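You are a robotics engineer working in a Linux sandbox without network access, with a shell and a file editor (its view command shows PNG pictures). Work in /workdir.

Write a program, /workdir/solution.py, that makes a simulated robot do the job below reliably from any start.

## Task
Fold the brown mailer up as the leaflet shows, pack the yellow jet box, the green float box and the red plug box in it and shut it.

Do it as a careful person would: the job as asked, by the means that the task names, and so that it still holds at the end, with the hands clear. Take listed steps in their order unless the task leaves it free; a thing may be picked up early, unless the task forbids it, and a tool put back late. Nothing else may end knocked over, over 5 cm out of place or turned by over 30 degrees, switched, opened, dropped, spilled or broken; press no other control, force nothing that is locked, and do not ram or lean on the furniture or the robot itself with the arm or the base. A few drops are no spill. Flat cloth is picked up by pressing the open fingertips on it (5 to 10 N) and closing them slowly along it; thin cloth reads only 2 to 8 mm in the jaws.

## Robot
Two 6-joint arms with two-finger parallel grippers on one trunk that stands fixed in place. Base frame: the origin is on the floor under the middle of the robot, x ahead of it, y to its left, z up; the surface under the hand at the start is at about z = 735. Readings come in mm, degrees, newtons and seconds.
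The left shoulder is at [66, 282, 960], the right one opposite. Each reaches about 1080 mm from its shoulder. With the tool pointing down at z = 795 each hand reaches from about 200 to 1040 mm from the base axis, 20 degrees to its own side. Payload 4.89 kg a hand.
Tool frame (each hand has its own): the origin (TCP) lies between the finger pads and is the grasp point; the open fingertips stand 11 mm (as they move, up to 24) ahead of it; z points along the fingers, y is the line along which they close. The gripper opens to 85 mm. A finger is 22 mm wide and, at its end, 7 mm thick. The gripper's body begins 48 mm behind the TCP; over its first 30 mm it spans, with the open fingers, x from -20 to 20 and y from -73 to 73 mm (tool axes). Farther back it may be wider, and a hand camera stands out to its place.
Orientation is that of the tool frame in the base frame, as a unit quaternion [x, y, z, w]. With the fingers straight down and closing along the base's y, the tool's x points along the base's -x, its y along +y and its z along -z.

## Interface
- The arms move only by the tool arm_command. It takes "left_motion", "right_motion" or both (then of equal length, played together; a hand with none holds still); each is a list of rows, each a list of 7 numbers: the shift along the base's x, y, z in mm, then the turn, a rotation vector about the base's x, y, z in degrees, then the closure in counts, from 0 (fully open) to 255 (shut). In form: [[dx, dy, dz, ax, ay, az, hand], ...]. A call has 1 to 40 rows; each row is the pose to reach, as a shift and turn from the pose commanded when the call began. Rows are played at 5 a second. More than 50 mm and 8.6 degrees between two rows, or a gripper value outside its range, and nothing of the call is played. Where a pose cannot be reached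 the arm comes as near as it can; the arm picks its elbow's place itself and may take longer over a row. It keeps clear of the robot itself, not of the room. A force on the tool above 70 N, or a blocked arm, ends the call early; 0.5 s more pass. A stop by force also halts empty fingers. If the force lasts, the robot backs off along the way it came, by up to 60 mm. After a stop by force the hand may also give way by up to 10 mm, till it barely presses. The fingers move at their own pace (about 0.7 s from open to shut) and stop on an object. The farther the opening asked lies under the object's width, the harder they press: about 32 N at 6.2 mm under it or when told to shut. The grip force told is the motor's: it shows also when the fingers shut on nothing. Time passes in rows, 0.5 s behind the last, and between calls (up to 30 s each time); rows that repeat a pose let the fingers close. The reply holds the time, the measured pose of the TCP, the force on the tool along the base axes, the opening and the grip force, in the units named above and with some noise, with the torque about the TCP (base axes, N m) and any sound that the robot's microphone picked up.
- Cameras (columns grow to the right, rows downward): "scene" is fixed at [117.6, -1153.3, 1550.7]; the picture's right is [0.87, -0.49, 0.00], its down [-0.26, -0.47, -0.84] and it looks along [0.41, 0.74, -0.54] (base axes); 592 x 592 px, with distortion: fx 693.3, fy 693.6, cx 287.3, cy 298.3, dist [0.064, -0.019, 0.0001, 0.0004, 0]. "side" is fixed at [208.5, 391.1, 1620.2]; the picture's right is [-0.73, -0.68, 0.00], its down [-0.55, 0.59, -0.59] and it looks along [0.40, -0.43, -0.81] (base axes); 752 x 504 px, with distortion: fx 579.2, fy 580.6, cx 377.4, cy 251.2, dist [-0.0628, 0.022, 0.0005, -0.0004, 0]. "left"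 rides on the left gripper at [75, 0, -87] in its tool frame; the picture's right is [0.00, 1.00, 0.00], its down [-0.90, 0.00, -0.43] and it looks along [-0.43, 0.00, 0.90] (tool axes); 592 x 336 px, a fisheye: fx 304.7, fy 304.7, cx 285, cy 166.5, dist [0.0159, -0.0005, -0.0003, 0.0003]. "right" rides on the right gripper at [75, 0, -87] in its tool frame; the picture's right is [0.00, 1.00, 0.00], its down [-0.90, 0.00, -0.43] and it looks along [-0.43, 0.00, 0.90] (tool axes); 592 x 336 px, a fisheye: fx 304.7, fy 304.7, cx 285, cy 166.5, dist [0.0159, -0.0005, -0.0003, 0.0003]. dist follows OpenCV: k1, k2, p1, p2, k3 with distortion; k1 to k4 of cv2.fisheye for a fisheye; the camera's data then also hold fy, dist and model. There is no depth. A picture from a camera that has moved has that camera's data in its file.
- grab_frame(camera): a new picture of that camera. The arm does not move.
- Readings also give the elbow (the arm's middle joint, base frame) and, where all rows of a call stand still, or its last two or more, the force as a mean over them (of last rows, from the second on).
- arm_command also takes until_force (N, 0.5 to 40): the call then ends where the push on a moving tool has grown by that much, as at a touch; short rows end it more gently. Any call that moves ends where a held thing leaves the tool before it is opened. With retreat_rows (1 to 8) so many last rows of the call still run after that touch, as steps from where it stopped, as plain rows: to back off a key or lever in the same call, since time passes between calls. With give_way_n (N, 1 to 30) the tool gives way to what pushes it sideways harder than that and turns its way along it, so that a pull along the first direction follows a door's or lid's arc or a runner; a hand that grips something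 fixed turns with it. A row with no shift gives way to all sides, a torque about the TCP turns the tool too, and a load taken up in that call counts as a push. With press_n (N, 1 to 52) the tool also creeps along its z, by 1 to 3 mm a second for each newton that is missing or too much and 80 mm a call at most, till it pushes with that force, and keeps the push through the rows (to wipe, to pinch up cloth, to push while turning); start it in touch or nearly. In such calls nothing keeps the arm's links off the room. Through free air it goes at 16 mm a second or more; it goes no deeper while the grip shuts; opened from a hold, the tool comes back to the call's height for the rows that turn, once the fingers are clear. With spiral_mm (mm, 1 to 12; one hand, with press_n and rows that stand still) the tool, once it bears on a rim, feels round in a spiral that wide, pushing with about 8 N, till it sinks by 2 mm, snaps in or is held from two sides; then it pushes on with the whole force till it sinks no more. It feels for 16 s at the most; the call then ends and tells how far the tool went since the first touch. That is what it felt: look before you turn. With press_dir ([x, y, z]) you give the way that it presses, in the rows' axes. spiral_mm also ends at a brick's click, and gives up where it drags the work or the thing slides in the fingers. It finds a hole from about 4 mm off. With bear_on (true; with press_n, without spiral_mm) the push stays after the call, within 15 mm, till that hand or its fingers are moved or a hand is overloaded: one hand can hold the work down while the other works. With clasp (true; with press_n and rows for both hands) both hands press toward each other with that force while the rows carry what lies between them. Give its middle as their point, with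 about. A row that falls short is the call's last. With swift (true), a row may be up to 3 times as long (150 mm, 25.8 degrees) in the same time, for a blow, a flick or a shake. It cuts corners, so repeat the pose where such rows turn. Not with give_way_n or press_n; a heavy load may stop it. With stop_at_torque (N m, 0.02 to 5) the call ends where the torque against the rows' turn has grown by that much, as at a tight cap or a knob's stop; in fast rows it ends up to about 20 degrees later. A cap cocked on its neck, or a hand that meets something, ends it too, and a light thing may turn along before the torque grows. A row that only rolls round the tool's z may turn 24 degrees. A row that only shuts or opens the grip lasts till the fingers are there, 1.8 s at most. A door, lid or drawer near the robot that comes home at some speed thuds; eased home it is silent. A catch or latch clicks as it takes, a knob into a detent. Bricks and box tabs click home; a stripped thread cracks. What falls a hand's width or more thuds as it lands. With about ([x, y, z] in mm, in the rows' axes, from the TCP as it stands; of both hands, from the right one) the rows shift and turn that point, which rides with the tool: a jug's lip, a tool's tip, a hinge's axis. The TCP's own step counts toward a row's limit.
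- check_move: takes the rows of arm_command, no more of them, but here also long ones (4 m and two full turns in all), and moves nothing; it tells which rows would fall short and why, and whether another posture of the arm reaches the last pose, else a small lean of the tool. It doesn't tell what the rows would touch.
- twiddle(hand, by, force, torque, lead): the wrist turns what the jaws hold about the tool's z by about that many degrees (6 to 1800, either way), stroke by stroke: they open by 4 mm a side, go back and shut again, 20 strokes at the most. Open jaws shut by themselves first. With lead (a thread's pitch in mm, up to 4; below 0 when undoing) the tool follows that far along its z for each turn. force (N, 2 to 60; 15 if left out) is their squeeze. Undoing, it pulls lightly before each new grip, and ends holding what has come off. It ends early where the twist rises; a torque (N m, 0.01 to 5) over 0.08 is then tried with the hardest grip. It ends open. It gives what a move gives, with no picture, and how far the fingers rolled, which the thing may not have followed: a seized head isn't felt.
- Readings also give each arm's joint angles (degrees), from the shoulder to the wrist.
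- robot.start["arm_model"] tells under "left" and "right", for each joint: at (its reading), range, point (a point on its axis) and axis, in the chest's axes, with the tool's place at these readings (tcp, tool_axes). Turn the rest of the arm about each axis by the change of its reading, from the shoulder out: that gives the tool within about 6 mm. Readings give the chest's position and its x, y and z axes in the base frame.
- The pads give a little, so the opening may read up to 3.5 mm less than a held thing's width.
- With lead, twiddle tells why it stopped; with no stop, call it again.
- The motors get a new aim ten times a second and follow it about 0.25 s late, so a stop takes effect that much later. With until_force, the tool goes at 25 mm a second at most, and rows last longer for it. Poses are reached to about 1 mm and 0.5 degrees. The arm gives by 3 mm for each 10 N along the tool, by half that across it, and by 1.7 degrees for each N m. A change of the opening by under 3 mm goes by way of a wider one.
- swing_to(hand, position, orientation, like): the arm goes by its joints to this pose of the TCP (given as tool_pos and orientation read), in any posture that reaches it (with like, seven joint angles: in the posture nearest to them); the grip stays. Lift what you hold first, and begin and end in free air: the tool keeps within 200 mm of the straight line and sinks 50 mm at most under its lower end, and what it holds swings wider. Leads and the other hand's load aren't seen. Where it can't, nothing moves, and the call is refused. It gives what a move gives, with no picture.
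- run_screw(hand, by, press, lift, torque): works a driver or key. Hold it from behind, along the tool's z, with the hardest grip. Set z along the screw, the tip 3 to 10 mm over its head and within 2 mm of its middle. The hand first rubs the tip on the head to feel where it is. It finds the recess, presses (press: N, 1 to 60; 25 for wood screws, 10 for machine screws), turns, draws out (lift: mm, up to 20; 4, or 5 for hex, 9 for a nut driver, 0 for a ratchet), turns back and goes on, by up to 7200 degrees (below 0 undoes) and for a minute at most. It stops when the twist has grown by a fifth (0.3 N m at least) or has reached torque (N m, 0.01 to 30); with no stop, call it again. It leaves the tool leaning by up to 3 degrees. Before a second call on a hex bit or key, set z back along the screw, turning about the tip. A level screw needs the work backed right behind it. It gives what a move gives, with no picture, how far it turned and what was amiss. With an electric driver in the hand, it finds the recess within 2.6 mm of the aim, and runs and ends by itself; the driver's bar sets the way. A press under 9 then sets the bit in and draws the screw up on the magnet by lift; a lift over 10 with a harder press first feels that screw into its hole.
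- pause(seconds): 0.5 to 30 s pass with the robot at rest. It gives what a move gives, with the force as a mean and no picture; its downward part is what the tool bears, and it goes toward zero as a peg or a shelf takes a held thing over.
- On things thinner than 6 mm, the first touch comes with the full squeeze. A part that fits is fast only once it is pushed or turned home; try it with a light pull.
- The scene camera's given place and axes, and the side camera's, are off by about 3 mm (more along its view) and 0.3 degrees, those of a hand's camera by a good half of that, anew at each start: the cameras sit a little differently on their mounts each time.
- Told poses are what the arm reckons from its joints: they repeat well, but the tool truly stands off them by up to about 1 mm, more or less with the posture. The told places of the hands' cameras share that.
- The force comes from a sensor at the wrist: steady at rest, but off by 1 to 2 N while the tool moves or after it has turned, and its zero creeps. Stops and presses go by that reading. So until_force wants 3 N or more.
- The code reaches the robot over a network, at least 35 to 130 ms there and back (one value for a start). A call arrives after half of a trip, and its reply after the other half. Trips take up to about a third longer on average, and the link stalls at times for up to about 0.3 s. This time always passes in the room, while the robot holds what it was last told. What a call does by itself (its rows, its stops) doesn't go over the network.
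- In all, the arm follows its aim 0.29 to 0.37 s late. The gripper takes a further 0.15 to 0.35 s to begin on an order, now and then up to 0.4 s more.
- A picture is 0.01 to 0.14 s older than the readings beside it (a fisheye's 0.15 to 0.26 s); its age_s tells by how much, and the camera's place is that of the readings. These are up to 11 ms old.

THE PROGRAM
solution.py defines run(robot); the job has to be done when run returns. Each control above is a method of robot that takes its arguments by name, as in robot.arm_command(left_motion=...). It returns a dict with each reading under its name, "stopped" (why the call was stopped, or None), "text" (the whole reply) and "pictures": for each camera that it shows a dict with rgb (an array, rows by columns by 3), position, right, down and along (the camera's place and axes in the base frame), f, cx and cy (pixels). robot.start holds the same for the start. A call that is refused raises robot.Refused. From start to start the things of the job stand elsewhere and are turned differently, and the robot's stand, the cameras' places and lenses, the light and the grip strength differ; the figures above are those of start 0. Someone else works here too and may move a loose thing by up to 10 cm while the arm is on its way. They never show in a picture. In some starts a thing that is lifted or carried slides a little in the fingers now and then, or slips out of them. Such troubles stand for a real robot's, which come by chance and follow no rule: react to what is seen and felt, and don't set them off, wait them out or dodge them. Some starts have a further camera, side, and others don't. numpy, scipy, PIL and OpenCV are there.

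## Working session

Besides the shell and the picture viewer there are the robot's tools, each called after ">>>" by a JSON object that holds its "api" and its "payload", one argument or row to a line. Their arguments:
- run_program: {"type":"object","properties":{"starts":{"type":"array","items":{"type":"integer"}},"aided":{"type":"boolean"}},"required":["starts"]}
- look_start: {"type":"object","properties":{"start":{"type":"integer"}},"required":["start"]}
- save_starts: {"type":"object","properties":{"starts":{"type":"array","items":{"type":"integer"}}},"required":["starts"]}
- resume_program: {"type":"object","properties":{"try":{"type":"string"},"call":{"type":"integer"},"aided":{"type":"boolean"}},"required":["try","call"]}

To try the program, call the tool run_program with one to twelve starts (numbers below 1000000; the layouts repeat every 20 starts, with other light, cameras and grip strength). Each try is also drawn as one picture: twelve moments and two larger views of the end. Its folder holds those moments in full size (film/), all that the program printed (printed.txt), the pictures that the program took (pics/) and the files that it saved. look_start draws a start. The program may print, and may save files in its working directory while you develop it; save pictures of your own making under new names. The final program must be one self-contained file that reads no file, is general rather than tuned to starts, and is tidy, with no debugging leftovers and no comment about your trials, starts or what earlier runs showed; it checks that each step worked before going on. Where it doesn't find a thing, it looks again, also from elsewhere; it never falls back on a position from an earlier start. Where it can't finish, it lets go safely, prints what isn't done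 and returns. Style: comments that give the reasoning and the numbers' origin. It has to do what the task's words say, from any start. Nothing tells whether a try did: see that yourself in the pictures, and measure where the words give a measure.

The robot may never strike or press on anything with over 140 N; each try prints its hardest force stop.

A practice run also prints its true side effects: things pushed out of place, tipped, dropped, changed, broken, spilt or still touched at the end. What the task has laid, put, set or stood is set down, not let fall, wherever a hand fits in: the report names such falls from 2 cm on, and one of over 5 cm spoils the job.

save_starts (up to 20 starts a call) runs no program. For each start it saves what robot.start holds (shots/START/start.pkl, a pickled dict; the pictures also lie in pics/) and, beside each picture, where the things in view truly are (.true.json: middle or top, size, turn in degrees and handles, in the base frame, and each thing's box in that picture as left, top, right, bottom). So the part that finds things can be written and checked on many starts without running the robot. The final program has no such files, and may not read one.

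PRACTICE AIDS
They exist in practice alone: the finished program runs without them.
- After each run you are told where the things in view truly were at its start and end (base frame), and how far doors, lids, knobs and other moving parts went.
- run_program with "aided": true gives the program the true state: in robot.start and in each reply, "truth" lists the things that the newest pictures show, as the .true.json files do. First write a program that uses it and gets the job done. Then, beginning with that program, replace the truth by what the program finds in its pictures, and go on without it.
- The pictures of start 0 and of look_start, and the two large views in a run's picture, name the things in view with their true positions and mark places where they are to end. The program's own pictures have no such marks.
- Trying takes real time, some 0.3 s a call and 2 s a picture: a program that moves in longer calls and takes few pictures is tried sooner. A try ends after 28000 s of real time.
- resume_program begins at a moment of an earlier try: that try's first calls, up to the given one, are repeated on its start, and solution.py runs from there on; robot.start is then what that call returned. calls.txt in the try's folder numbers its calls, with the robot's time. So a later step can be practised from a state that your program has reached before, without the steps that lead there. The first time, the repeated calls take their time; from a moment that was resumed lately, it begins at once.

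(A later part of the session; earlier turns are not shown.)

>>> {"api": "run_program", "payload": {
  "starts": [6011,6013,8011,8013,8000,8001,8002,8003,8006,8010,8012,8015]
}}

```text
start 6011: the program ran to its end; ended at 647 s after 318 calls; force stops 0; side effects: none; picture: runs/071_start6011/film.png
truly, at the start (base frame, mm): brown mailer middle [597.0, 108.0, 736.0], turned -62.0 degrees; yellow jet box middle [618.0, 336.0, 743.0], turned -170.0 degrees; brown mailer inside top [601.0, 110.0, 738.0], turned -62.0 degrees; green float box middle [745.0, 469.0, 747.0], turned 38.0 degrees; red plug box middle [660.0, -151.0, 746.0], turned -10.0 degrees; brown mailer right front ear middle [573.0, -28.0, 736.0], turned to -0.0 degrees (shut 90.0, open 0.0); brown mailer left inner wall middle [507.0, 278.0, 736.0], turned to 0.0 degrees (shut 90.0, open 0.0); brown mailer right wall top middle [671.0, -30.0, 736.0], turned to 0.0 degrees (shut 90.0, open 0.0); brown mailer right outer wall middle [654.0, 1.0, 736.0], turned to -0.0 degrees (shut 90.0, open 0.0); brown mailer right inner wall middle [687.0, -61.0, 736.0], turned to 0.0 degrees (shut 90.0, open 0.0); brown mailer front wall middle [521.0, 68.0, 736.0], turned to 0.0 degrees (shut 90.0, open 0.0); brown mailer left wall top middle [523.0, 247.0, 736.0], turned to 0.0 degrees (shut 90.0, open 0.0); brown mailer left outer wall middle [540.0, 215.0, 736.0], turned to -0.0 degrees (shut 90.0, open 0.0); brown mailer left back ear middle [621.0, 244.0, 736.0], turned to 0.0 degrees (shut 90.0, open 0.0); brown mailer right back ear middle [723.0, 52.0, 736.0], turned to 0.0 degrees (shut 90.0, open 0.0); brown mailer left lid wing middle [701.0, 278.0, 736.0], turned to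 0.0 degrees (shut 90.0, open 0.0)
truly, at the end (base frame, mm): brown mailer middle [560.0, 134.0, 736.0], turned -88.0 degrees; yellow jet box middle [562.0, 155.0, 746.0], turned -178.0 degrees; brown mailer inside top [564.0, 135.0, 738.0], turned -88.0 degrees; green float box middle [562.0, 164.0, 767.0], turned 3.0 degrees; red plug box middle [566.0, 104.0, 749.0], turned 2.0 degrees; brown mailer left wall top middle [557.0, 220.0, 801.0], turned to 92.5 degrees (shut 90.0, open 0.0); brown mailer right wall top middle [563.0, 49.0, 802.0], turned to 89.2 degrees (shut 90.0, open 0.0); brown mailer left outer wall middle [557.0, 223.0, 769.0], turned to 89.6 degrees (shut 90.0, open 0.0); brown mailer left lid wing middle [560.0, 211.0, 775.0], turned to 90.7 degrees (shut 90.0, open 0.0); brown mailer right outer wall middle [564.0, 46.0, 769.0], turned to 89.6 degrees (shut 90.0, open 0.0); brown mailer left front ear middle [527.0, 218.0, 768.0], turned to 89.5 degrees (shut 90.0, open 0.0); brown mailer left inner wall middle [558.0, 216.0, 769.0], turned to 86.9 degrees (shut 90.0, open 0.0); brown mailer right lid wing middle [565.0, 58.0, 775.0], turned to 90.9 degrees (shut 90.0, open 0.0); brown mailer right inner wall middle [563.0, 53.0, 770.0], turned to 90.1 degrees (shut 90.0, open 0.0); brown mailer right front ear middle [533.0, 48.0, 768.0], turned to 89.5 degrees (shut 90.0, open 0.0); brown mailer left back ear middle [587.0, 220.0, 767.0], turned to 89.5 degrees (shut 90.0, open 0.0)
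truly, parts that move: brown mailer right front ear turns from 90 (shut) to 0 (open) degrees: -0 at the start, -71.8 to 159.5 on the way, 89.5 at the end; brown mailer left inner wall turns from 90 (shut) to 0 (open) degrees: 0 at the start, 0 to 130.5 on the way, 86.9 at the end; brown mailer right wall top turns from 90 (shut) to 0 (open) degrees: 0 at the start, -0.8 to 91.3 on the way, 89.2 at the end; brown mailer right outer wall turns from 90 (shut) to 0 (open) degrees: -0 at the start, -0 to 90.4 on the way, 89.6 at the end; brown mailer right inner wall turns from 90 (shut) to 0 (open) degrees: 0 at the start, 0 to 110.7 on the way, 90.1 at the end; brown mailer front wall turns from 90 (shut) to 0 (open) degrees: 0 at the start, 0 to 161.2 on the way, 89.7 at the end; brown mailer left wall top turns from 90 (shut) to 0 (open) degrees: 0 at the start, -0.9 to 92.9 on the way, 92.5 at the end; brown mailer left outer wall turns from 90 (shut) to 0 (open) degrees: -0 at the start, -0 to 90.4 on the way, 89.6 at the end
The mailer is folded, packed and shut.

start 6013: the program ran to its end; ended at 599 s after 277 calls; force stops 0; side effects: none; picture: runs/071_start6013/film.png
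truly, at the start (base frame, mm): brown mailer middle [701.0, 120.0, 736.0], turned -88.0 degrees; yellow jet box middle [756.0, 440.0, 743.0], turned -6.0 degrees; brown mailer inside top [705.0, 120.0, 738.0], turned -88.0 degrees; green float box middle [600.0, 438.0, 747.0], turned 171.0 degrees; red plug box middle [612.0, -331.0, 746.0], turned -159.0 degrees; brown mailer left inner wall middle [696.0, 312.0, 736.0], turned to 0.0 degrees (shut 90.0, open 0.0); brown mailer right front ear middle [620.0, 9.0, 736.0], turned to -0.0 degrees (shut 90.0, open 0.0); brown mailer left wall top middle [697.0, 277.0, 736.0], turned to 0.0 degrees (shut 90.0, open 0.0); brown mailer right inner wall middle [707.0, -72.0, 736.0], turned to 0.0 degrees (shut 90.0, open 0.0); brown mailer right wall top middle [706.0, -37.0, 736.0], turned to 0.0 degrees (shut 90.0, open 0.0); brown mailer left outer wall middle [698.0, 241.0, 736.0], turned to -0.0 degrees (shut 90.0, open 0.0); brown mailer left front ear middle [613.0, 226.0, 736.0], turned to -0.0 degrees (shut 90.0, open 0.0); brown mailer right outer wall middle [705.0, -1.0, 736.0], turned to -0.0 degrees (shut 90.0, open 0.0); brown mailer left back ear middle [783.0, 231.0, 736.0], turned to 0.0 degrees (shut 90.0, open 0.0); brown mailer front wall middle [615.0, 117.0, 736.0], turned to 0.0 degrees (shut 90.0, open 0.0); brown mailer right back ear middle [790.0, 14.0, 736.0], turned to 0.0 degrees (shut 90.0, open 0.0)
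truly, at the end (base frame, mm): brown mailer middle [605.0, 108.0, 736.0], turned -90.0 degrees; brown mailer inside top [609.0, 108.0, 738.0], turned -90.0 degrees; red plug box middle [609.0, 77.0, 749.0], turned 180.0 degrees; brown mailer left wall top middle [605.0, 193.0, 801.0], turned to 92.8 degrees (shut 90.0, open 0.0); brown mailer right wall top middle [605.0, 23.0, 801.0], turned to 92.0 degrees (shut 90.0, open 0.0); brown mailer left outer wall middle [605.0, 197.0, 769.0], turned to 89.6 degrees (shut 90.0, open 0.0); brown mailer left lid wing middle [608.0, 185.0, 775.0], turned to 90.4 degrees (shut 90.0, open 0.0); brown mailer right outer wall middle [605.0, 20.0, 769.0], turned to 89.6 degrees (shut 90.0, open 0.0); brown mailer left front ear middle [575.0, 193.0, 768.0], turned to 89.5 degrees (shut 90.0, open 0.0); brown mailer left inner wall middle [605.0, 190.0, 769.0], turned to 86.6 degrees (shut 90.0, open 0.0); brown mailer right lid wing middle [607.0, 31.0, 775.0], turned to 90.5 degrees (shut 90.0, open 0.0); brown mailer right front ear middle [574.0, 23.0, 768.0], turned to 89.5 degrees (shut 90.0, open 0.0); brown mailer left back ear middle [635.0, 193.0, 768.0], turned to 89.5 degrees (shut 90.0, open 0.0); brown mailer right inner wall middle [605.0, 27.0, 769.0], turned to 87.3 degrees (shut 90.0, open 0.0); brown mailer right back ear middle [635.0, 23.0, 768.0], turned to 89.5 degrees (shut 90.0, open 0.0); brown mailer lid middle [606.0, 108.0, 799.0], turned to 92.6 degrees (shut 90.0, open 0.0)
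truly, parts that move: brown mailer left inner wall turns from 90 (shut) to 0 (open) degrees: 0 at the start, 0 to 136.5 on the way, 86.6 at the end; brown mailer right front ear turns from 90 (shut) to 0 (open) degrees: -0 at the start, -69.4 to 160.4 on the way, 89.5 at the end; brown mailer left wall top turns from 90 (shut) to 0 (open) degrees: 0 at the start, -0.8 to 93.1 on the way, 92.8 at the end; brown mailer right inner wall turns from 90 (shut) to 0 (open) degrees: 0 at the start, 0 to 109.7 on the way, 87.3 at the end; brown mailer right wall top turns from 90 (shut) to 0 (open) degrees: 0 at the start, -0.8 to 95 on the way, 92 at the end; brown mailer left outer wall turns from 90 (shut) to 0 (open) degrees: -0 at the start, -0 to 90.4 on the way, 89.6 at the end; brown mailer left front ear turns from 90 (shut) to 0 (open) degrees: -0 at the start, -69.4 to 158.8 on the way, 89.5 at the end; brown mailer right outer wall turns from 90 (shut) to 0 (open) degrees: -0 at the start, -0 to 90.4 on the way, 89.6 at the end
The mailer is folded, packed and shut.

start 8011: the program ran to its end; ended at 594 s after 294 calls; force stops 0; side effects: none; picture: runs/071_start8011/film.png
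truly, at the start (base frame, mm): brown mailer middle [597.0, 108.0, 736.0], turned -62.0 degrees; yellow jet box middle [618.0, 336.0, 743.0], turned -170.0 degrees; brown mailer inside top [601.0, 110.0, 738.0], turned -62.0 degrees; green float box middle [745.0, 469.0, 747.0], turned 38.0 degrees; red plug box middle [660.0, -151.0, 746.0], turned -10.0 degrees; brown mailer left inner wall middle [507.0, 278.0, 736.0], turned to 0.0 degrees (shut 90.0, open 0.0); brown mailer right front ear middle [573.0, -28.0, 736.0], turned to -0.0 degrees (shut 90.0, open 0.0); brown mailer left wall top middle [523.0, 247.0, 736.0], turned to 0.0 degrees (shut 90.0, open 0.0); brown mailer right outer wall middle [654.0, 1.0, 736.0], turned to -0.0 degrees (shut 90.0, open 0.0); brown mailer right wall top middle [671.0, -30.0, 736.0], turned to 0.0 degrees (shut 90.0, open 0.0); brown mailer left outer wall middle [540.0, 215.0, 736.0], turned to -0.0 degrees (shut 90.0, open 0.0); brown mailer right inner wall middle [687.0, -61.0, 736.0], turned to 0.0 degrees (shut 90.0, open 0.0); brown mailer front wall middle [521.0, 68.0, 736.0], turned to 0.0 degrees (shut 90.0, open 0.0); brown mailer left back ear middle [621.0, 244.0, 736.0], turned to 0.0 degrees (shut 90.0, open 0.0); brown mailer left front ear middle [471.0, 164.0, 736.0], turned to -0.0 degrees (shut 90.0, open 0.0); brown mailer left lid wing middle [701.0, 278.0, 736.0], turned to 0.0 degrees (shut 90.0, open 0.0)
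truly, at the end (base frame, mm): brown mailer middle [562.0, 144.0, 736.0], turned -87.0 degrees; yellow jet box middle [562.0, 168.0, 746.0], turned -176.0 degrees; brown mailer inside top [566.0, 144.0, 738.0], turned -87.0 degrees; green float box middle [562.0, 177.0, 767.0], turned 4.0 degrees; red plug box middle [565.0, 113.0, 749.0], turned 3.0 degrees; brown mailer left wall top middle [557.0, 229.0, 801.0], turned to 92.0 degrees (shut 90.0, open 0.0); brown mailer right wall top middle [567.0, 59.0, 802.0], turned to 88.6 degrees (shut 90.0, open 0.0); brown mailer left outer wall middle [557.0, 232.0, 769.0], turned to 89.6 degrees (shut 90.0, open 0.0); brown mailer right outer wall middle [567.0, 56.0, 769.0], turned to 89.6 degrees (shut 90.0, open 0.0); brown mailer left lid wing middle [561.0, 221.0, 775.0], turned to 90.8 degrees (shut 90.0, open 0.0); brown mailer right lid wing middle [570.0, 67.0, 775.0], turned to 89.6 degrees (shut 90.0, open 0.0); brown mailer left inner wall middle [557.0, 225.0, 769.0], turned to 87.3 degrees (shut 90.0, open 0.0); brown mailer right inner wall middle [567.0, 63.0, 770.0], turned to 90.8 degrees (shut 90.0, open 0.0); brown mailer left front ear middle [527.0, 227.0, 768.0], turned to 89.5 degrees (shut 90.0, open 0.0); brown mailer right front ear middle [537.0, 57.0, 768.0], turned to 89.5 degrees (shut 90.0, open 0.0); brown mailer left back ear middle [587.0, 231.0, 768.0], turned to 89.5 degrees (shut 90.0, open 0.0)
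truly, parts that move: brown mailer left inner wall turns from 90 (shut) to 0 (open) degrees: 0 at the start, 0 to 133.2 on the way, 87.3 at the end; brown mailer right front ear turns from 90 (shut) to 0 (open) degrees: -0 at the start, -67.3 to 160.8 on the way, 89.5 at the end; brown mailer left wall top turns from 90 (shut) to 0 (open) degrees: 0 at the start, -0.9 to 92.9 on the way, 92 at the end; brown mailer right outer wall turns from 90 (shut) to 0 (open) degrees: -0 at the start, -0 to 90.4 on the way, 89.6 at the end; brown mailer right wall top turns from 90 (shut) to 0 (open) degrees: 0 at the start, -0.8 to 90.7 on the way, 88.6 at the end; brown mailer left outer wall turns from 90 (shut) to 0 (open) degrees: -0 at the start, -0 to 90.4 on the way, 89.6 at the end; brown mailer right inner wall turns from 90 (shut) to 0 (open) degrees: 0 at the start, 0 to 109.7 on the way, 90.8 at the end; brown mailer front wall turns from 90 (shut) to 0 (open) degrees: 0 at the start, 0 to 160.2 on the way, 90.1 at the end
The mailer is folded, packed and shut.

start 8013: the program ran to its end; ended at 560 s after 276 calls; force stops 0; side effects: none; picture: runs/071_start8013/film.png
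truly, at the start (base frame, mm): brown mailer middle [701.0, 120.0, 736.0], turned -88.0 degrees; yellow jet box middle [756.0, 440.0, 743.0], turned -6.0 degrees; brown mailer inside top [705.0, 120.0, 738.0], turned -88.0 degrees; green float box middle [600.0, 438.0, 747.0], turned 171.0 degrees; red plug box middle [612.0, -331.0, 746.0], turned -159.0 degrees; brown mailer right inner wall middle [707.0, -72.0, 736.0], turned to 0.0 degrees (shut 90.0, open 0.0); brown mailer right wall top middle [706.0, -37.0, 736.0], turned to 0.0 degrees (shut 90.0, open 0.0); brown mailer right front ear middle [620.0, 9.0, 736.0], turned to -0.0 degrees (shut 90.0, open 0.0); brown mailer right outer wall middle [705.0, -1.0, 736.0], turned to -0.0 degrees (shut 90.0, open 0.0); brown mailer left inner wall middle [696.0, 312.0, 736.0], turned to 0.0 degrees (shut 90.0, open 0.0); mailer leaflet middle [856.0, -329.0, 868.0], turned -90.0 degrees; brown mailer right back ear middle [790.0, 14.0, 736.0], turned to 0.0 degrees (shut 90.0, open 0.0); brown mailer left wall top middle [697.0, 277.0, 736.0], turned to 0.0 degrees (shut 90.0, open 0.0); brown mailer front wall middle [615.0, 117.0, 736.0], turned to 0.0 degrees (shut 90.0, open 0.0); brown mailer left front ear middle [613.0, 226.0, 736.0], turned to -0.0 degrees (shut 90.0, open 0.0); brown mailer left outer wall middle [698.0, 241.0, 736.0], turned to -0.0 degrees (shut 90.0, open 0.0)
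truly, at the end (base frame, mm): brown mailer middle [614.0, 111.0, 736.0], turned -90.0 degrees; yellow jet box middle [616.0, 131.0, 746.0], turned 0.0 degrees; brown mailer inside top [618.0, 111.0, 738.0], turned -90.0 degrees; green float box middle [615.0, 140.0, 767.0], turned -179.0 degrees; red plug box middle [618.0, 80.0, 749.0], turned -180.0 degrees; brown mailer left wall top middle [613.0, 196.0, 801.0], turned to 92.8 degrees (shut 90.0, open 0.0); brown mailer right wall top middle [614.0, 25.0, 801.0], turned to 92.4 degrees (shut 90.0, open 0.0); brown mailer left outer wall middle [613.0, 199.0, 769.0], turned to 89.6 degrees (shut 90.0, open 0.0); brown mailer left lid wing middle [617.0, 187.0, 775.0], turned to 91.5 degrees (shut 90.0, open 0.0); brown mailer right outer wall middle [614.0, 22.0, 769.0], turned to 89.6 degrees (shut 90.0, open 0.0); brown mailer left inner wall middle [613.0, 192.0, 769.0], turned to 86.5 degrees (shut 90.0, open 0.0); brown mailer right lid wing middle [617.0, 33.0, 775.0], turned to 89.4 degrees (shut 90.0, open 0.0); brown mailer left front ear middle [583.0, 196.0, 768.0], turned to 89.5 degrees (shut 90.0, open 0.0); brown mailer right front ear middle [583.0, 25.0, 768.0], turned to 89.5 degrees (shut 90.0, open 0.0); brown mailer left back ear middle [644.0, 196.0, 768.0], turned to 89.5 degrees (shut 90.0, open 0.0); brown mailer right inner wall middle [614.0, 29.0, 769.0], turned to 87.0 degrees (shut 90.0, open 0.0)
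truly, parts that move: brown mailer right inner wall turns from 90 (shut) to 0 (open) degrees: 0 at the start, 0 to 104.7 on the way, 87 at the end; brown mailer right wall top turns from 90 (shut) to 0 (open) degrees: 0 at the start, -0.8 to 93.3 on the way, 92.4 at the end; brown mailer right front ear turns from 90 (shut) to 0 (open) degrees: -0 at the start, -68.2 to 160 on the way, 89.5 at the end; brown mailer right outer wall turns from 90 (shut) to 0 (open) degrees: -0 at the start, -0 to 90.4 on the way, 89.6 at the end; brown mailer left inner wall turns from 90 (shut) to 0 (open) degrees: 0 at the start, 0 to 132 on the way, 86.5 at the end; brown mailer right back ear turns from 90 (shut) to 0 (open) degrees: 0 at the start, -70 to 151.2 on the way, 89.5 at the end; brown mailer left wall top turns from 90 (shut) to 0 (open) degrees: 0 at the start, -0.9 to 93.1 on the way, 92.8 at the end; brown mailer front wall turns from 90 (shut) to 0 (open) degrees: 0 at the start, 0 to 160.5 on the way, 89.4 at the end
The mailer is folded, packed and shut.

start 8000: the program ran to its end; ended at 677 s after 350 calls; force stops 0; side effects: none; picture: runs/071_start8000/film.png
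truly, at the start (base frame, mm): brown mailer middle [636.0, -62.0, 736.0], turned -79.0 degrees; yellow jet box middle [610.0, 318.0, 743.0], turned 139.0 degrees; brown mailer inside top [640.0, -62.0, 738.0], turned -79.0 degrees; green float box middle [765.0, 219.0, 747.0], turned -18.0 degrees; red plug box middle [721.0, -391.0, 746.0], turned 62.0 degrees; mailer leaflet middle [903.0, -438.0, 868.0], turned -84.0 degrees; brown mailer left inner wall middle [601.0, 127.0, 736.0], turned to 0.0 degrees (shut 90.0, open 0.0); brown mailer left wall top middle [607.0, 92.0, 736.0], turned to 0.0 degrees (shut 90.0, open 0.0); brown mailer right inner wall middle [671.0, -251.0, 736.0], turned to 0.0 degrees (shut 90.0, open 0.0); brown mailer left outer wall middle [614.0, 57.0, 736.0], turned to -0.0 degrees (shut 90.0, open 0.0); brown mailer left back ear middle [700.0, 60.0, 736.0], turned to 0.0 degrees (shut 90.0, open 0.0); brown mailer right wall top middle [664.0, -217.0, 736.0], turned to 0.0 degrees (shut 90.0, open 0.0); brown mailer left front ear middle [532.0, 29.0, 736.0], turned to -0.0 degrees (shut 90.0, open 0.0); brown mailer left lid wing middle [786.0, 68.0, 736.0], turned to 0.0 degrees (shut 90.0, open 0.0); brown mailer right outer wall middle [658.0, -181.0, 736.0], turned to -0.0 degrees (shut 90.0, open 0.0); brown mailer right back ear middle [739.0, -154.0, 736.0], turned to 0.0 degrees (shut 90.0, open 0.0)
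truly, at the end (base frame, mm): brown mailer middle [607.0, 90.0, 736.0], turned -86.0 degrees; brown mailer inside top [611.0, 90.0, 738.0], turned -86.0 degrees; red plug box middle [613.0, 60.0, 749.0], turned 4.0 degrees; brown mailer left wall top middle [601.0, 175.0, 801.0], turned to 92.9 degrees (shut 90.0, open 0.0); brown mailer right wall top middle [614.0, 5.0, 801.0], turned to 92.8 degrees (shut 90.0, open 0.0); brown mailer left outer wall middle [601.0, 178.0, 769.0], turned to 89.6 degrees (shut 90.0, open 0.0); brown mailer left lid wing middle [604.0, 167.0, 775.0], turned to 90.7 degrees (shut 90.0, open 0.0); brown mailer right outer wall middle [614.0, 2.0, 769.0], turned to 89.6 degrees (shut 90.0, open 0.0); brown mailer left inner wall middle [601.0, 171.0, 769.0], turned to 86.5 degrees (shut 90.0, open 0.0); brown mailer left front ear middle [571.0, 172.0, 768.0], turned to 89.5 degrees (shut 90.0, open 0.0); brown mailer right lid wing middle [616.0, 14.0, 775.0], turned to 90.6 degrees (shut 90.0, open 0.0); brown mailer left back ear middle [631.0, 177.0, 768.0], turned to 89.5 degrees (shut 90.0, open 0.0); brown mailer right inner wall middle [613.0, 9.0, 769.0], turned to 86.6 degrees (shut 90.0, open 0.0); brown mailer right front ear middle [583.0, 3.0, 768.0], turned to 89.5 degrees (shut 90.0, open 0.0); brown mailer right back ear middle [644.0, 7.0, 768.0], turned to 89.5 degrees (shut 90.0, open 0.0); brown mailer lid middle [609.0, 90.0, 799.0], turned to 92.5 degrees (shut 90.0, open 0.0)
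truly, parts that move: brown mailer left inner wall turns from 90 (shut) to 0 (open) degrees: 0 at the start, 0 to 100.2 on the way, 86.5 at the end; brown mailer left wall top turns from 90 (shut) to 0 (open) degrees: 0 at the start, -0.8 to 96.8 on the way, 92.9 at the end; brown mailer right inner wall turns from 90 (shut) to 0 (open) degrees: 0 at the start, 0 to 109.1 on the way, 86.6 at the end; brown mailer left outer wall turns from 90 (shut) to 0 (open) degrees: -0 at the start, -0 to 90.4 on the way, 89.6 at the end; brown mailer left back ear turns from 90 (shut) to 0 (open) degrees: 0 at the start, -70 to 155.4 on the way, 89.5 at the end; brown mailer right wall top turns from 90 (shut) to 0 (open) degrees: 0 at the start, -0.9 to 94.8 on the way, 92.8 at the end; brown mailer left front ear turns from 90 (shut) to 0 (open) degrees: -0 at the start, -70.2 to 159.3 on the way, 89.5 at the end; brown mailer left lid wing turns from 90 (shut) to 0 (open) degrees: 0 at the start, 0 to 160.3 on the way, 90.7 at the end
Could not lay the blank ready: a move kept being cut short
The mailer is folded, packed and shut.

start 8001: the program ran to its end; ended at 589 s after 283 calls; force stops 0; side effects: none; picture: runs/071_start8001/film.png
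truly, at the start (base frame, mm): brown mailer middle [734.0, 43.0, 736.0], turned -101.0 degrees; yellow jet box middle [776.0, 414.0, 743.0], turned 51.0 degrees; brown mailer inside top [738.0, 42.0, 738.0], turned -101.0 degrees; green float box middle [585.0, 206.0, 747.0], turned 27.0 degrees; red plug box middle [745.0, -287.0, 746.0], turned 130.0 degrees; brown mailer left front ear middle [672.0, 166.0, 736.0], turned to -0.0 degrees (shut 90.0, open 0.0); brown mailer right front ear middle [630.0, -47.0, 736.0], turned to -0.0 degrees (shut 90.0, open 0.0); brown mailer right inner wall middle [697.0, -146.0, 736.0], turned to 0.0 degrees (shut 90.0, open 0.0); brown mailer right wall top middle [704.0, -111.0, 736.0], turned to 0.0 degrees (shut 90.0, open 0.0); brown mailer left inner wall middle [771.0, 231.0, 736.0], turned to 0.0 degrees (shut 90.0, open 0.0); brown mailer right outer wall middle [711.0, -76.0, 736.0], turned to -0.0 degrees (shut 90.0, open 0.0); brown mailer left wall top middle [764.0, 197.0, 736.0], turned to 0.0 degrees (shut 90.0, open 0.0); brown mailer left outer wall middle [757.0, 162.0, 736.0], turned to -0.0 degrees (shut 90.0, open 0.0); brown mailer front wall middle [649.0, 60.0, 736.0], turned to 0.0 degrees (shut 90.0, open 0.0); brown mailer right back ear middle [797.0, -80.0, 736.0], turned to 0.0 degrees (shut 90.0, open 0.0); brown mailer left back ear middle [839.0, 133.0, 736.0], turned to 0.0 degrees (shut 90.0, open 0.0)
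truly, at the end (base frame, mm): brown mailer middle [613.0, 96.0, 736.0], turned -93.0 degrees; yellow jet box middle [616.0, 115.0, 746.0], turned -2.0 degrees; brown mailer inside top [617.0, 95.0, 738.0], turned -93.0 degrees; green float box middle [617.0, 124.0, 767.0], turned -2.0 degrees; red plug box middle [613.0, 65.0, 749.0], turned 177.0 degrees; brown mailer left wall top middle [617.0, 181.0, 801.0], turned to 91.1 degrees (shut 90.0, open 0.0); brown mailer right wall top middle [609.0, 10.0, 802.0], turned to 88.9 degrees (shut 90.0, open 0.0); brown mailer left outer wall middle [617.0, 184.0, 769.0], turned to 89.6 degrees (shut 90.0, open 0.0); brown mailer right outer wall middle [609.0, 7.0, 769.0], turned to 89.6 degrees (shut 90.0, open 0.0); brown mailer left lid wing middle [622.0, 172.0, 775.0], turned to 89.8 degrees (shut 90.0, open 0.0); brown mailer right lid wing middle [615.0, 19.0, 775.0], turned to 90.6 degrees (shut 90.0, open 0.0); brown mailer left inner wall middle [617.0, 177.0, 769.0], turned to 88.3 degrees (shut 90.0, open 0.0); brown mailer left front ear middle [587.0, 182.0, 768.0], turned to 89.5 degrees (shut 90.0, open 0.0); brown mailer right inner wall middle [609.0, 14.0, 770.0], turned to 90.4 degrees (shut 90.0, open 0.0); brown mailer right front ear middle [579.0, 12.0, 768.0], turned to 89.5 degrees (shut 90.0, open 0.0); brown mailer left back ear middle [649.0, 179.0, 769.0], turned to 89.5 degrees (shut 90.0, open 0.0)
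truly, parts that move: brown mailer left front ear turns from 90 (shut) to 0 (open) degrees: -0 at the start, -68.9 to 161 on the way, 89.5 at the end; brown mailer right front ear turns from 90 (shut) to 0 (open) degrees: -0 at the start, -68.9 to 158.4 on the way, 89.5 at the end; brown mailer right inner wall turns from 90 (shut) to 0 (open) degrees: 0 at the start, 0 to 130.1 on the way, 90.4 at the end; brown mailer right wall top turns from 90 (shut) to 0 (open) degrees: 0 at the start, -0.8 to 89.5 on the way, 88.9 at the end; brown mailer left inner wall turns from 90 (shut) to 0 (open) degrees: 0 at the start, 0 to 135.2 on the way, 88.3 at the end; brown mailer right outer wall turns from 90 (shut) to 0 (open) degrees: -0 at the start, -0 to 90.4 on the way, 89.6 at the end; brown mailer left wall top turns from 90 (shut) to 0 (open) degrees: 0 at the start, -0.9 to 91.5 on the way, 91.1 at the end; brown mailer left outer wall turns from 90 (shut) to 0 (open) degrees: -0 at the start, -0 to 90.4 on the way, 89.6 at the end
The mailer is folded, packed and shut.

start 8002: the program ran to its end; ended at 628 s after 301 calls; force stops 0; side effects: none; picture: runs/071_start8002/film.png
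truly, at the start (base frame, mm): brown mailer middle [700.0, 43.0, 736.0], turned -98.0 degrees; yellow jet box middle [862.0, 292.0, 743.0], turned 70.0 degrees; brown mailer inside top [704.0, 43.0, 738.0], turned -98.0 degrees; green float box middle [699.0, 459.0, 747.0], turned -29.0 degrees; red plug box middle [716.0, -252.0, 746.0], turned 12.0 degrees; brown mailer left inner wall middle [726.0, 233.0, 736.0], turned to 0.0 degrees (shut 90.0, open 0.0); brown mailer left front ear middle [631.0, 162.0, 736.0], turned to -0.0 degrees (shut 90.0, open 0.0); brown mailer right front ear middle [601.0, -53.0, 736.0], turned to -0.0 degrees (shut 90.0, open 0.0); brown mailer right inner wall middle [674.0, -147.0, 736.0], turned to 0.0 degrees (shut 90.0, open 0.0); brown mailer left wall top middle [722.0, 198.0, 736.0], turned to 0.0 degrees (shut 90.0, open 0.0); brown mailer right wall top middle [679.0, -112.0, 736.0], turned to 0.0 degrees (shut 90.0, open 0.0); brown mailer right outer wall middle [684.0, -77.0, 736.0], turned to -0.0 degrees (shut 90.0, open 0.0); brown mailer left outer wall middle [717.0, 163.0, 736.0], turned to -0.0 degrees (shut 90.0, open 0.0); brown mailer front wall middle [615.0, 55.0, 736.0], turned to 0.0 degrees (shut 90.0, open 0.0); brown mailer right back ear middle [770.0, -76.0, 736.0], turned to 0.0 degrees (shut 90.0, open 0.0); brown mailer left back ear middle [799.0, 139.0, 736.0], turned to 0.0 degrees (shut 90.0, open 0.0)
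truly, at the end (base frame, mm): brown mailer middle [649.0, 119.0, 736.0], turned -91.0 degrees; yellow jet box middle [652.0, 139.0, 746.0], turned -1.0 degrees; brown mailer inside top [653.0, 119.0, 738.0], turned -91.0 degrees; green float box middle [653.0, 147.0, 767.0], turned -1.0 degrees; red plug box middle [651.0, 88.0, 749.0], turned -1.0 degrees; brown mailer left wall top middle [651.0, 205.0, 801.0], turned to 92.8 degrees (shut 90.0, open 0.0); brown mailer right wall top middle [648.0, 34.0, 801.0], turned to 91.2 degrees (shut 90.0, open 0.0); brown mailer left outer wall middle [651.0, 208.0, 769.0], turned to 89.6 degrees (shut 90.0, open 0.0); brown mailer right outer wall middle [647.0, 31.0, 769.0], turned to 89.6 degrees (shut 90.0, open 0.0); brown mailer left lid wing middle [654.0, 196.0, 775.0], turned to 90.9 degrees (shut 90.0, open 0.0); brown mailer left front ear middle [620.0, 205.0, 768.0], turned to 89.5 degrees (shut 90.0, open 0.0); brown mailer right lid wing middle [651.0, 43.0, 775.0], turned to 90.4 degrees (shut 90.0, open 0.0); brown mailer left inner wall middle [651.0, 201.0, 769.0], turned to 86.5 degrees (shut 90.0, open 0.0); brown mailer right front ear middle [617.0, 35.0, 768.0], turned to 89.5 degrees (shut 90.0, open 0.0); brown mailer right inner wall middle [648.0, 38.0, 769.0], turned to 88.2 degrees (shut 90.0, open 0.0); brown mailer left back ear middle [681.0, 204.0, 768.0], turned to 89.5 degrees (shut 90.0, open 0.0)
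truly, parts that move: brown mailer left inner wall turns from 90 (shut) to 0 (open) degrees: 0 at the start, 0 to 105.2 on the way, 86.5 at the end; brown mailer left front ear turns from 90 (shut) to 0 (open) degrees: -0 at the start, -70.7 to 161.8 on the way, 89.5 at the end; brown mailer right front ear turns from 90 (shut) to 0 (open) degrees: -0 at the start, -70.7 to 158.7 on the way, 89.5 at the end; brown mailer right inner wall turns from 90 (shut) to 0 (open) degrees: 0 at the start, 0 to 109.6 on the way, 88.2 at the end; brown mailer left wall top turns from 90 (shut) to 0 (open) degrees: 0 at the start, -0.9 to 94.7 on the way, 92.8 at the end; brown mailer right wall top turns from 90 (shut) to 0 (open) degrees: 0 at the start, -0.8 to 91.4 on the way, 91.2 at the end; brown mailer right outer wall turns from 90 (shut) to 0 (open) degrees: -0 at the start, -0 to 90.4 on the way, 89.6 at the end; brown mailer left outer wall turns from 90 (shut) to 0 (open) degrees: -0 at the start, -0 to 90.4 on the way, 89.6 at the end
The mailer is folded, packed and shut.

start 8003: the program ran to its end; ended at 572 s after 286 calls; force stops 0; side effects: none; picture: runs/071_start8003/film.png
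truly, at the start (base frame, mm): brown mailer middle [539.0, -71.0, 736.0], turned -78.0 degrees; yellow jet box middle [602.0, 192.0, 743.0], turned 32.0 degrees; brown mailer inside top [543.0, -71.0, 738.0], turned -78.0 degrees; green float box middle [760.0, 123.0, 747.0], turned 25.0 degrees; red plug box middle [496.0, -364.0, 746.0], turned -92.0 degrees; brown mailer right inner wall middle [580.0, -259.0, 736.0], turned to 0.0 degrees (shut 90.0, open 0.0); brown mailer right wall top middle [572.0, -225.0, 736.0], turned to 0.0 degrees (shut 90.0, open 0.0); brown mailer left inner wall middle [499.0, 116.0, 736.0], turned to 0.0 degrees (shut 90.0, open 0.0); brown mailer right front ear middle [479.0, -196.0, 736.0], turned to -0.0 degrees (shut 90.0, open 0.0); brown mailer right outer wall middle [565.0, -190.0, 736.0], turned to -0.0 degrees (shut 90.0, open 0.0); brown mailer left wall top middle [506.0, 82.0, 736.0], turned to 0.0 degrees (shut 90.0, open 0.0); brown mailer left back ear middle [600.0, 53.0, 736.0], turned to 0.0 degrees (shut 90.0, open 0.0); brown mailer left outer wall middle [514.0, 47.0, 736.0], turned to -0.0 degrees (shut 90.0, open 0.0); brown mailer right back ear middle [645.0, -160.0, 736.0], turned to 0.0 degrees (shut 90.0, open 0.0); brown mailer left lid wing middle [686.0, 63.0, 736.0], turned to 0.0 degrees (shut 90.0, open 0.0); mailer leaflet middle [806.0, -439.0, 868.0], turned -91.0 degrees
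truly, at the end (base frame, mm): brown mailer middle [520.0, -13.0, 736.0], turned -91.0 degrees; yellow jet box middle [522.0, 11.0, 746.0], turned -1.0 degrees; brown mailer inside top [524.0, -13.0, 738.0], turned -91.0 degrees; green float box middle [522.0, 21.0, 767.0], turned -1.0 degrees; red plug box middle [524.0, -45.0, 749.0], turned 179.0 degrees; brown mailer left wall top middle [521.0, 72.0, 801.0], turned to 93.0 degrees (shut 90.0, open 0.0); brown mailer right wall top middle [518.0, -98.0, 801.0], turned to 93.0 degrees (shut 90.0, open 0.0); brown mailer left outer wall middle [521.0, 75.0, 769.0], turned to 89.6 degrees (shut 90.0, open 0.0); brown mailer left lid wing middle [522.0, 64.0, 775.0], turned to 90.7 degrees (shut 90.0, open 0.0); brown mailer right outer wall middle [518.0, -102.0, 769.0], turned to 89.6 degrees (shut 90.0, open 0.0); brown mailer left front ear middle [491.0, 73.0, 768.0], turned to 89.5 degrees (shut 90.0, open 0.0); brown mailer left inner wall middle [521.0, 68.0, 769.0], turned to 86.4 degrees (shut 90.0, open 0.0); brown mailer right lid wing middle [519.0, -90.0, 775.0], turned to 90.5 degrees (shut 90.0, open 0.0); brown mailer right front ear middle [487.0, -98.0, 768.0], turned to 89.5 degrees (shut 90.0, open 0.0); brown mailer right inner wall middle [518.0, -94.0, 769.0], turned to 86.3 degrees (shut 90.0, open 0.0); brown mailer left back ear middle [551.0, 71.0, 767.0], turned to 89.5 degrees (shut 90.0, open 0.0)
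truly, parts that move: brown mailer right inner wall turns from 90 (shut) to 0 (open) degrees: 0 at the start, 0 to 109.5 on the way, 86.3 at the end; brown mailer right wall top turns from 90 (shut) to 0 (open) degrees: 0 at the start, -0.9 to 94.6 on the way, 93 at the end; brown mailer left inner wall turns from 90 (shut) to 0 (open) degrees: 0 at the start, 0 to 135.4 on the way, 86.4 at the end; brown mailer right front ear turns from 90 (shut) to 0 (open) degrees: -0 at the start, -73.1 to 157.8 on the way, 89.5 at the end; brown mailer right outer wall turns from 90 (shut) to 0 (open) degrees: -0 at the start, -0 to 90.4 on the way, 89.6 at the end; brown mailer left wall top turns from 90 (shut) to 0 (open) degrees: 0 at the start, 0 to 93.1 on the way, 93 at the end; brown mailer left back ear turns from 90 (shut) to 0 (open) degrees: 0 at the start, -72 to 156 on the way, 89.5 at the end; brown mailer left outer wall turns from 90 (shut) to 0 (open) degrees: -0 at the start, -0 to 90.5 on the way, 89.6 at the end
The mailer is folded, packed and shut.

start 8006: the program ran to its end; ended at 573 s after 280 calls; force stops 0; side effects: none; picture: runs/071_start8006/film.png
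truly, at the start (base frame, mm): brown mailer middle [528.0, -129.0, 736.0], turned -84.0 degrees; yellow jet box middle [597.0, 257.0, 743.0], turned -41.0 degrees; brown mailer inside top [532.0, -129.0, 738.0], turned -84.0 degrees; green float box middle [685.0, 160.0, 747.0], turned -88.0 degrees; red plug box middle [443.0, -527.0, 746.0], turned -32.0 degrees; mailer leaflet middle [735.0, -465.0, 868.0], turned -85.0 degrees; brown mailer left inner wall middle [508.0, 62.0, 736.0], turned to 0.0 degrees (shut 90.0, open 0.0); brown mailer left wall top middle [511.0, 27.0, 736.0], turned to 0.0 degrees (shut 90.0, open 0.0); brown mailer left back ear middle [601.0, -12.0, 736.0], turned to 0.0 degrees (shut 90.0, open 0.0); brown mailer left lid wing middle [688.0, -11.0, 736.0], turned to 0.0 degrees (shut 90.0, open 0.0); brown mailer left outer wall middle [515.0, -9.0, 736.0], turned to -0.0 degrees (shut 90.0, open 0.0); brown mailer right inner wall middle [548.0, -320.0, 736.0], turned to 0.0 degrees (shut 90.0, open 0.0); brown mailer left front ear middle [432.0, -30.0, 736.0], turned to -0.0 degrees (shut 90.0, open 0.0); brown mailer right wall top middle [544.0, -285.0, 736.0], turned to 0.0 degrees (shut 90.0, open 0.0); brown mailer right back ear middle [624.0, -229.0, 736.0], turned to 0.0 degrees (shut 90.0, open 0.0); brown mailer right lid wing middle [709.0, -212.0, 736.0], turned to 0.0 degrees (shut 90.0, open 0.0)
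truly, at the end (base frame, mm): brown mailer middle [478.0, -36.0, 736.0], turned -88.0 degrees; brown mailer inside top [482.0, -36.0, 738.0], turned -88.0 degrees; green float box middle [480.0, -2.0, 767.0], turned 3.0 degrees; red plug box middle [482.0, -66.0, 749.0], turned 2.0 degrees; brown mailer left wall top middle [475.0, 49.0, 801.0], turned to 93.0 degrees (shut 90.0, open 0.0); brown mailer right wall top middle [481.0, -121.0, 801.0], turned to 91.4 degrees (shut 90.0, open 0.0); brown mailer left outer wall middle [475.0, 52.0, 769.0], turned to 89.6 degrees (shut 90.0, open 0.0); brown mailer left lid wing middle [477.0, 40.0, 775.0], turned to 90.6 degrees (shut 90.0, open 0.0); brown mailer right outer wall middle [482.0, -125.0, 769.0], turned to 89.6 degrees (shut 90.0, open 0.0); brown mailer left front ear middle [445.0, 48.0, 768.0], turned to 89.5 degrees (shut 90.0, open 0.0); brown mailer left inner wall middle [476.0, 45.0, 769.0], turned to 86.4 degrees (shut 90.0, open 0.0); brown mailer right lid wing middle [482.0, -113.0, 775.0], turned to 90.3 degrees (shut 90.0, open 0.0); brown mailer right front ear middle [451.0, -122.0, 768.0], turned to 89.5 degrees (shut 90.0, open 0.0); brown mailer right inner wall middle [481.0, -118.0, 769.0], turned to 88.0 degrees (shut 90.0, open 0.0); brown mailer left back ear middle [505.0, 50.0, 767.0], turned to 89.5 degrees (shut 90.0, open 0.0); brown mailer right back ear middle [511.0, -120.0, 767.0], turned to 89.5 degrees (shut 90.0, open 0.0)
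truly, parts that move: brown mailer left inner wall turns from 90 (shut) to 0 (open) degrees: 0 at the start, 0 to 135.2 on the way, 86.4 at the end; brown mailer left wall top turns from 90 (shut) to 0 (open) degrees: 0 at the start, 0 to 93.2 on the way, 93 at the end; brown mailer left back ear turns from 90 (shut) to 0 (open) degrees: 0 at the start, -72.1 to 153.3 on the way, 89.5 at the end; brown mailer left lid wing turns from 90 (shut) to 0 (open) degrees: 0 at the start, 0 to 160.3 on the way, 90.6 at the end; brown mailer left outer wall turns from 90 (shut) to 0 (open) degrees: -0 at the start, -0 to 90.4 on the way, 89.6 at the end; brown mailer right inner wall turns from 90 (shut) to 0 (open) degrees: 0 at the start, 0 to 101.8 on the way, 88 at the end; brown mailer left front ear turns from 90 (shut) to 0 (open) degrees: -0 at the start, -73.8 to 159.4 on the way, 89.5 at the end; brown mailer right wall top turns from 90 (shut) to 0 (open) degrees: 0 at the start, -1 to 94.4 on the way, 91.4 at the end
The mailer is folded, packed and shut.

start 8010: the program ran to its end; ended at 608 s after 306 calls; force stops 0; side effects: none; picture: runs/071_start8010/film.png
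truly, at the start (base frame, mm): brown mailer middle [555.0, -82.0, 736.0], turned -70.0 degrees; yellow jet box middle [544.0, 219.0, 743.0], turned 162.0 degrees; brown mailer inside top [559.0, -81.0, 738.0], turned -70.0 degrees; green float box middle [644.0, 203.0, 747.0], turned 26.0 degrees; red plug box middle [492.0, -338.0, 746.0], turned 139.0 degrees; brown mailer left inner wall middle [490.0, 99.0, 736.0], turned to 0.0 degrees (shut 90.0, open 0.0); brown mailer left wall top middle [502.0, 66.0, 736.0], turned to 0.0 degrees (shut 90.0, open 0.0); brown mailer right inner wall middle [620.0, -263.0, 736.0], turned to 0.0 degrees (shut 90.0, open 0.0); brown mailer right wall top middle [608.0, -230.0, 736.0], turned to 0.0 degrees (shut 90.0, open 0.0); brown mailer left back ear middle [598.0, 49.0, 736.0], turned to 0.0 degrees (shut 90.0, open 0.0); brown mailer left outer wall middle [514.0, 32.0, 736.0], turned to -0.0 degrees (shut 90.0, open 0.0); brown mailer right front ear middle [512.0, -213.0, 736.0], turned to -0.0 degrees (shut 90.0, open 0.0); brown mailer right outer wall middle [596.0, -196.0, 736.0], turned to -0.0 degrees (shut 90.0, open 0.0); brown mailer left lid wing middle [682.0, 71.0, 736.0], turned to 0.0 degrees (shut 90.0, open 0.0); brown mailer left front ear middle [438.0, -8.0, 736.0], turned to -0.0 degrees (shut 90.0, open 0.0); brown mailer right back ear middle [672.0, -155.0, 736.0], turned to 0.0 degrees (shut 90.0, open 0.0)
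truly, at the end (base frame, mm): brown mailer middle [517.0, -10.0, 736.0], turned -88.0 degrees; yellow jet box middle [519.0, 9.0, 746.0], turned -177.0 degrees; brown mailer inside top [521.0, -10.0, 738.0], turned -88.0 degrees; green float box middle [520.0, 19.0, 767.0], turned 2.0 degrees; red plug box middle [523.0, -41.0, 749.0], turned -178.0 degrees; brown mailer left wall top middle [514.0, 75.0, 801.0], turned to 93.1 degrees (shut 90.0, open 0.0); brown mailer right wall top middle [521.0, -95.0, 801.0], turned to 90.4 degrees (shut 90.0, open 0.0); brown mailer left outer wall middle [514.0, 78.0, 769.0], turned to 89.6 degrees (shut 90.0, open 0.0); brown mailer right outer wall middle [521.0, -99.0, 769.0], turned to 89.6 degrees (shut 90.0, open 0.0); brown mailer left lid wing middle [517.0, 67.0, 775.0], turned to 89.8 degrees (shut 90.0, open 0.0); brown mailer right lid wing middle [523.0, -86.0, 775.0], turned to 91.3 degrees (shut 90.0, open 0.0); brown mailer left front ear middle [483.0, 74.0, 768.0], turned to 89.5 degrees (shut 90.0, open 0.0); brown mailer left inner wall middle [514.0, 71.0, 769.0], turned to 86.2 degrees (shut 90.0, open 0.0); brown mailer right inner wall middle [520.0, -92.0, 769.0], turned to 88.9 degrees (shut 90.0, open 0.0); brown mailer right front ear middle [490.0, -96.0, 768.0], turned to 89.5 degrees (shut 90.0, open 0.0); brown mailer left back ear middle [544.0, 76.0, 768.0], turned to 89.5 degrees (shut 90.0, open 0.0)
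truly, parts that move: brown mailer left inner wall turns from 90 (shut) to 0 (open) degrees: 0 at the start, 0 to 110.1 on the way, 86.2 at the end; brown mailer left wall top turns from 90 (shut) to 0 (open) degrees: 0 at the start, 0 to 94.8 on the way, 93.1 at the end; brown mailer right inner wall turns from 90 (shut) to 0 (open) degrees: 0 at the start, 0 to 129.2 on the way, 88.9 at the end; brown mailer right wall top turns from 90 (shut) to 0 (open) degrees: 0 at the start, -0.9 to 92.2 on the way, 90.4 at the end; brown mailer left back ear turns from 90 (shut) to 0 (open) degrees: 0 at the start, -71.8 to 156 on the way, 89.5 at the end; brown mailer left outer wall turns from 90 (shut) to 0 (open) degrees: -0 at the start, -0 to 90.4 on the way, 89.6 at the end; brown mailer right front ear turns from 90 (shut) to 0 (open) degrees: -0 at the start, -73.5 to 160.1 on the way, 89.5 at the end; brown mailer right outer wall turns from 90 (shut) to 0 (open) degrees: -0 at the start, -0 to 90.4 on the way, 89.6 at the end
The mailer is folded, packed and shut.

start 8012: the program ran to its end; ended at 599 s after 298 calls; force stops 0; side effects: none; picture: runs/071_start8012/film.png
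truly, at the start (base frame, mm): brown mailer middle [545.0, -15.0, 736.0], turned -69.0 degrees; yellow jet box middle [498.0, 269.0, 743.0], turned 94.0 degrees; brown mailer inside top [548.0, -14.0, 738.0], turned -69.0 degrees; green float box middle [780.0, 346.0, 747.0], turned 125.0 degrees; red plug box middle [582.0, -302.0, 746.0], turned 124.0 degrees; brown mailer right inner wall middle [615.0, -194.0, 736.0], turned to 0.0 degrees (shut 90.0, open 0.0); brown mailer left lid wing middle [667.0, 141.0, 736.0], turned to 0.0 degrees (shut 90.0, open 0.0); brown mailer left inner wall middle [474.0, 164.0, 736.0], turned to 0.0 degrees (shut 90.0, open 0.0); brown mailer right wall top middle [602.0, -161.0, 736.0], turned to 0.0 degrees (shut 90.0, open 0.0); brown mailer left back ear middle [584.0, 117.0, 736.0], turned to 0.0 degrees (shut 90.0, open 0.0); brown mailer right outer wall middle [589.0, -128.0, 736.0], turned to -0.0 degrees (shut 90.0, open 0.0); brown mailer left wall top middle [487.0, 131.0, 736.0], turned to 0.0 degrees (shut 90.0, open 0.0); mailer leaflet middle [796.0, -423.0, 868.0], turned -83.0 degrees; brown mailer right front ear middle [505.0, -147.0, 736.0], turned to -0.0 degrees (shut 90.0, open 0.0); brown mailer right back ear middle [663.0, -85.0, 736.0], turned to 0.0 degrees (shut 90.0, open 0.0); brown mailer left outer wall middle [500.0, 98.0, 736.0], turned to -0.0 degrees (shut 90.0, open 0.0)
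truly, at the end (base frame, mm): brown mailer middle [518.0, 14.0, 736.0], turned -88.0 degrees; yellow jet box middle [519.0, 33.0, 746.0], turned -178.0 degrees; brown mailer inside top [522.0, 14.0, 738.0], turned -88.0 degrees; green float box middle [519.0, 43.0, 767.0], turned -178.0 degrees; red plug box middle [523.0, -17.0, 749.0], turned -178.0 degrees; brown mailer left wall top middle [515.0, 99.0, 801.0], turned to 92.7 degrees (shut 90.0, open 0.0); brown mailer right wall top middle [521.0, -72.0, 801.0], turned to 92.2 degrees (shut 90.0, open 0.0); brown mailer left outer wall middle [515.0, 102.0, 769.0], turned to 89.6 degrees (shut 90.0, open 0.0); brown mailer left lid wing middle [518.0, 90.0, 775.0], turned to 90.4 degrees (shut 90.0, open 0.0); brown mailer right outer wall middle [521.0, -75.0, 769.0], turned to 89.6 degrees (shut 90.0, open 0.0); brown mailer left inner wall middle [515.0, 95.0, 769.0], turned to 86.6 degrees (shut 90.0, open 0.0); brown mailer right lid wing middle [524.0, -63.0, 775.0], turned to 90.4 degrees (shut 90.0, open 0.0); brown mailer left front ear middle [485.0, 98.0, 768.0], turned to 89.5 degrees (shut 90.0, open 0.0); brown mailer right front ear middle [491.0, -73.0, 768.0], turned to 89.5 degrees (shut 90.0, open 0.0); brown mailer right inner wall middle [521.0, -68.0, 769.0], turned to 87.1 degrees (shut 90.0, open 0.0); brown mailer left back ear middle [545.0, 100.0, 768.0], turned to 89.5 degrees (shut 90.0, open 0.0)
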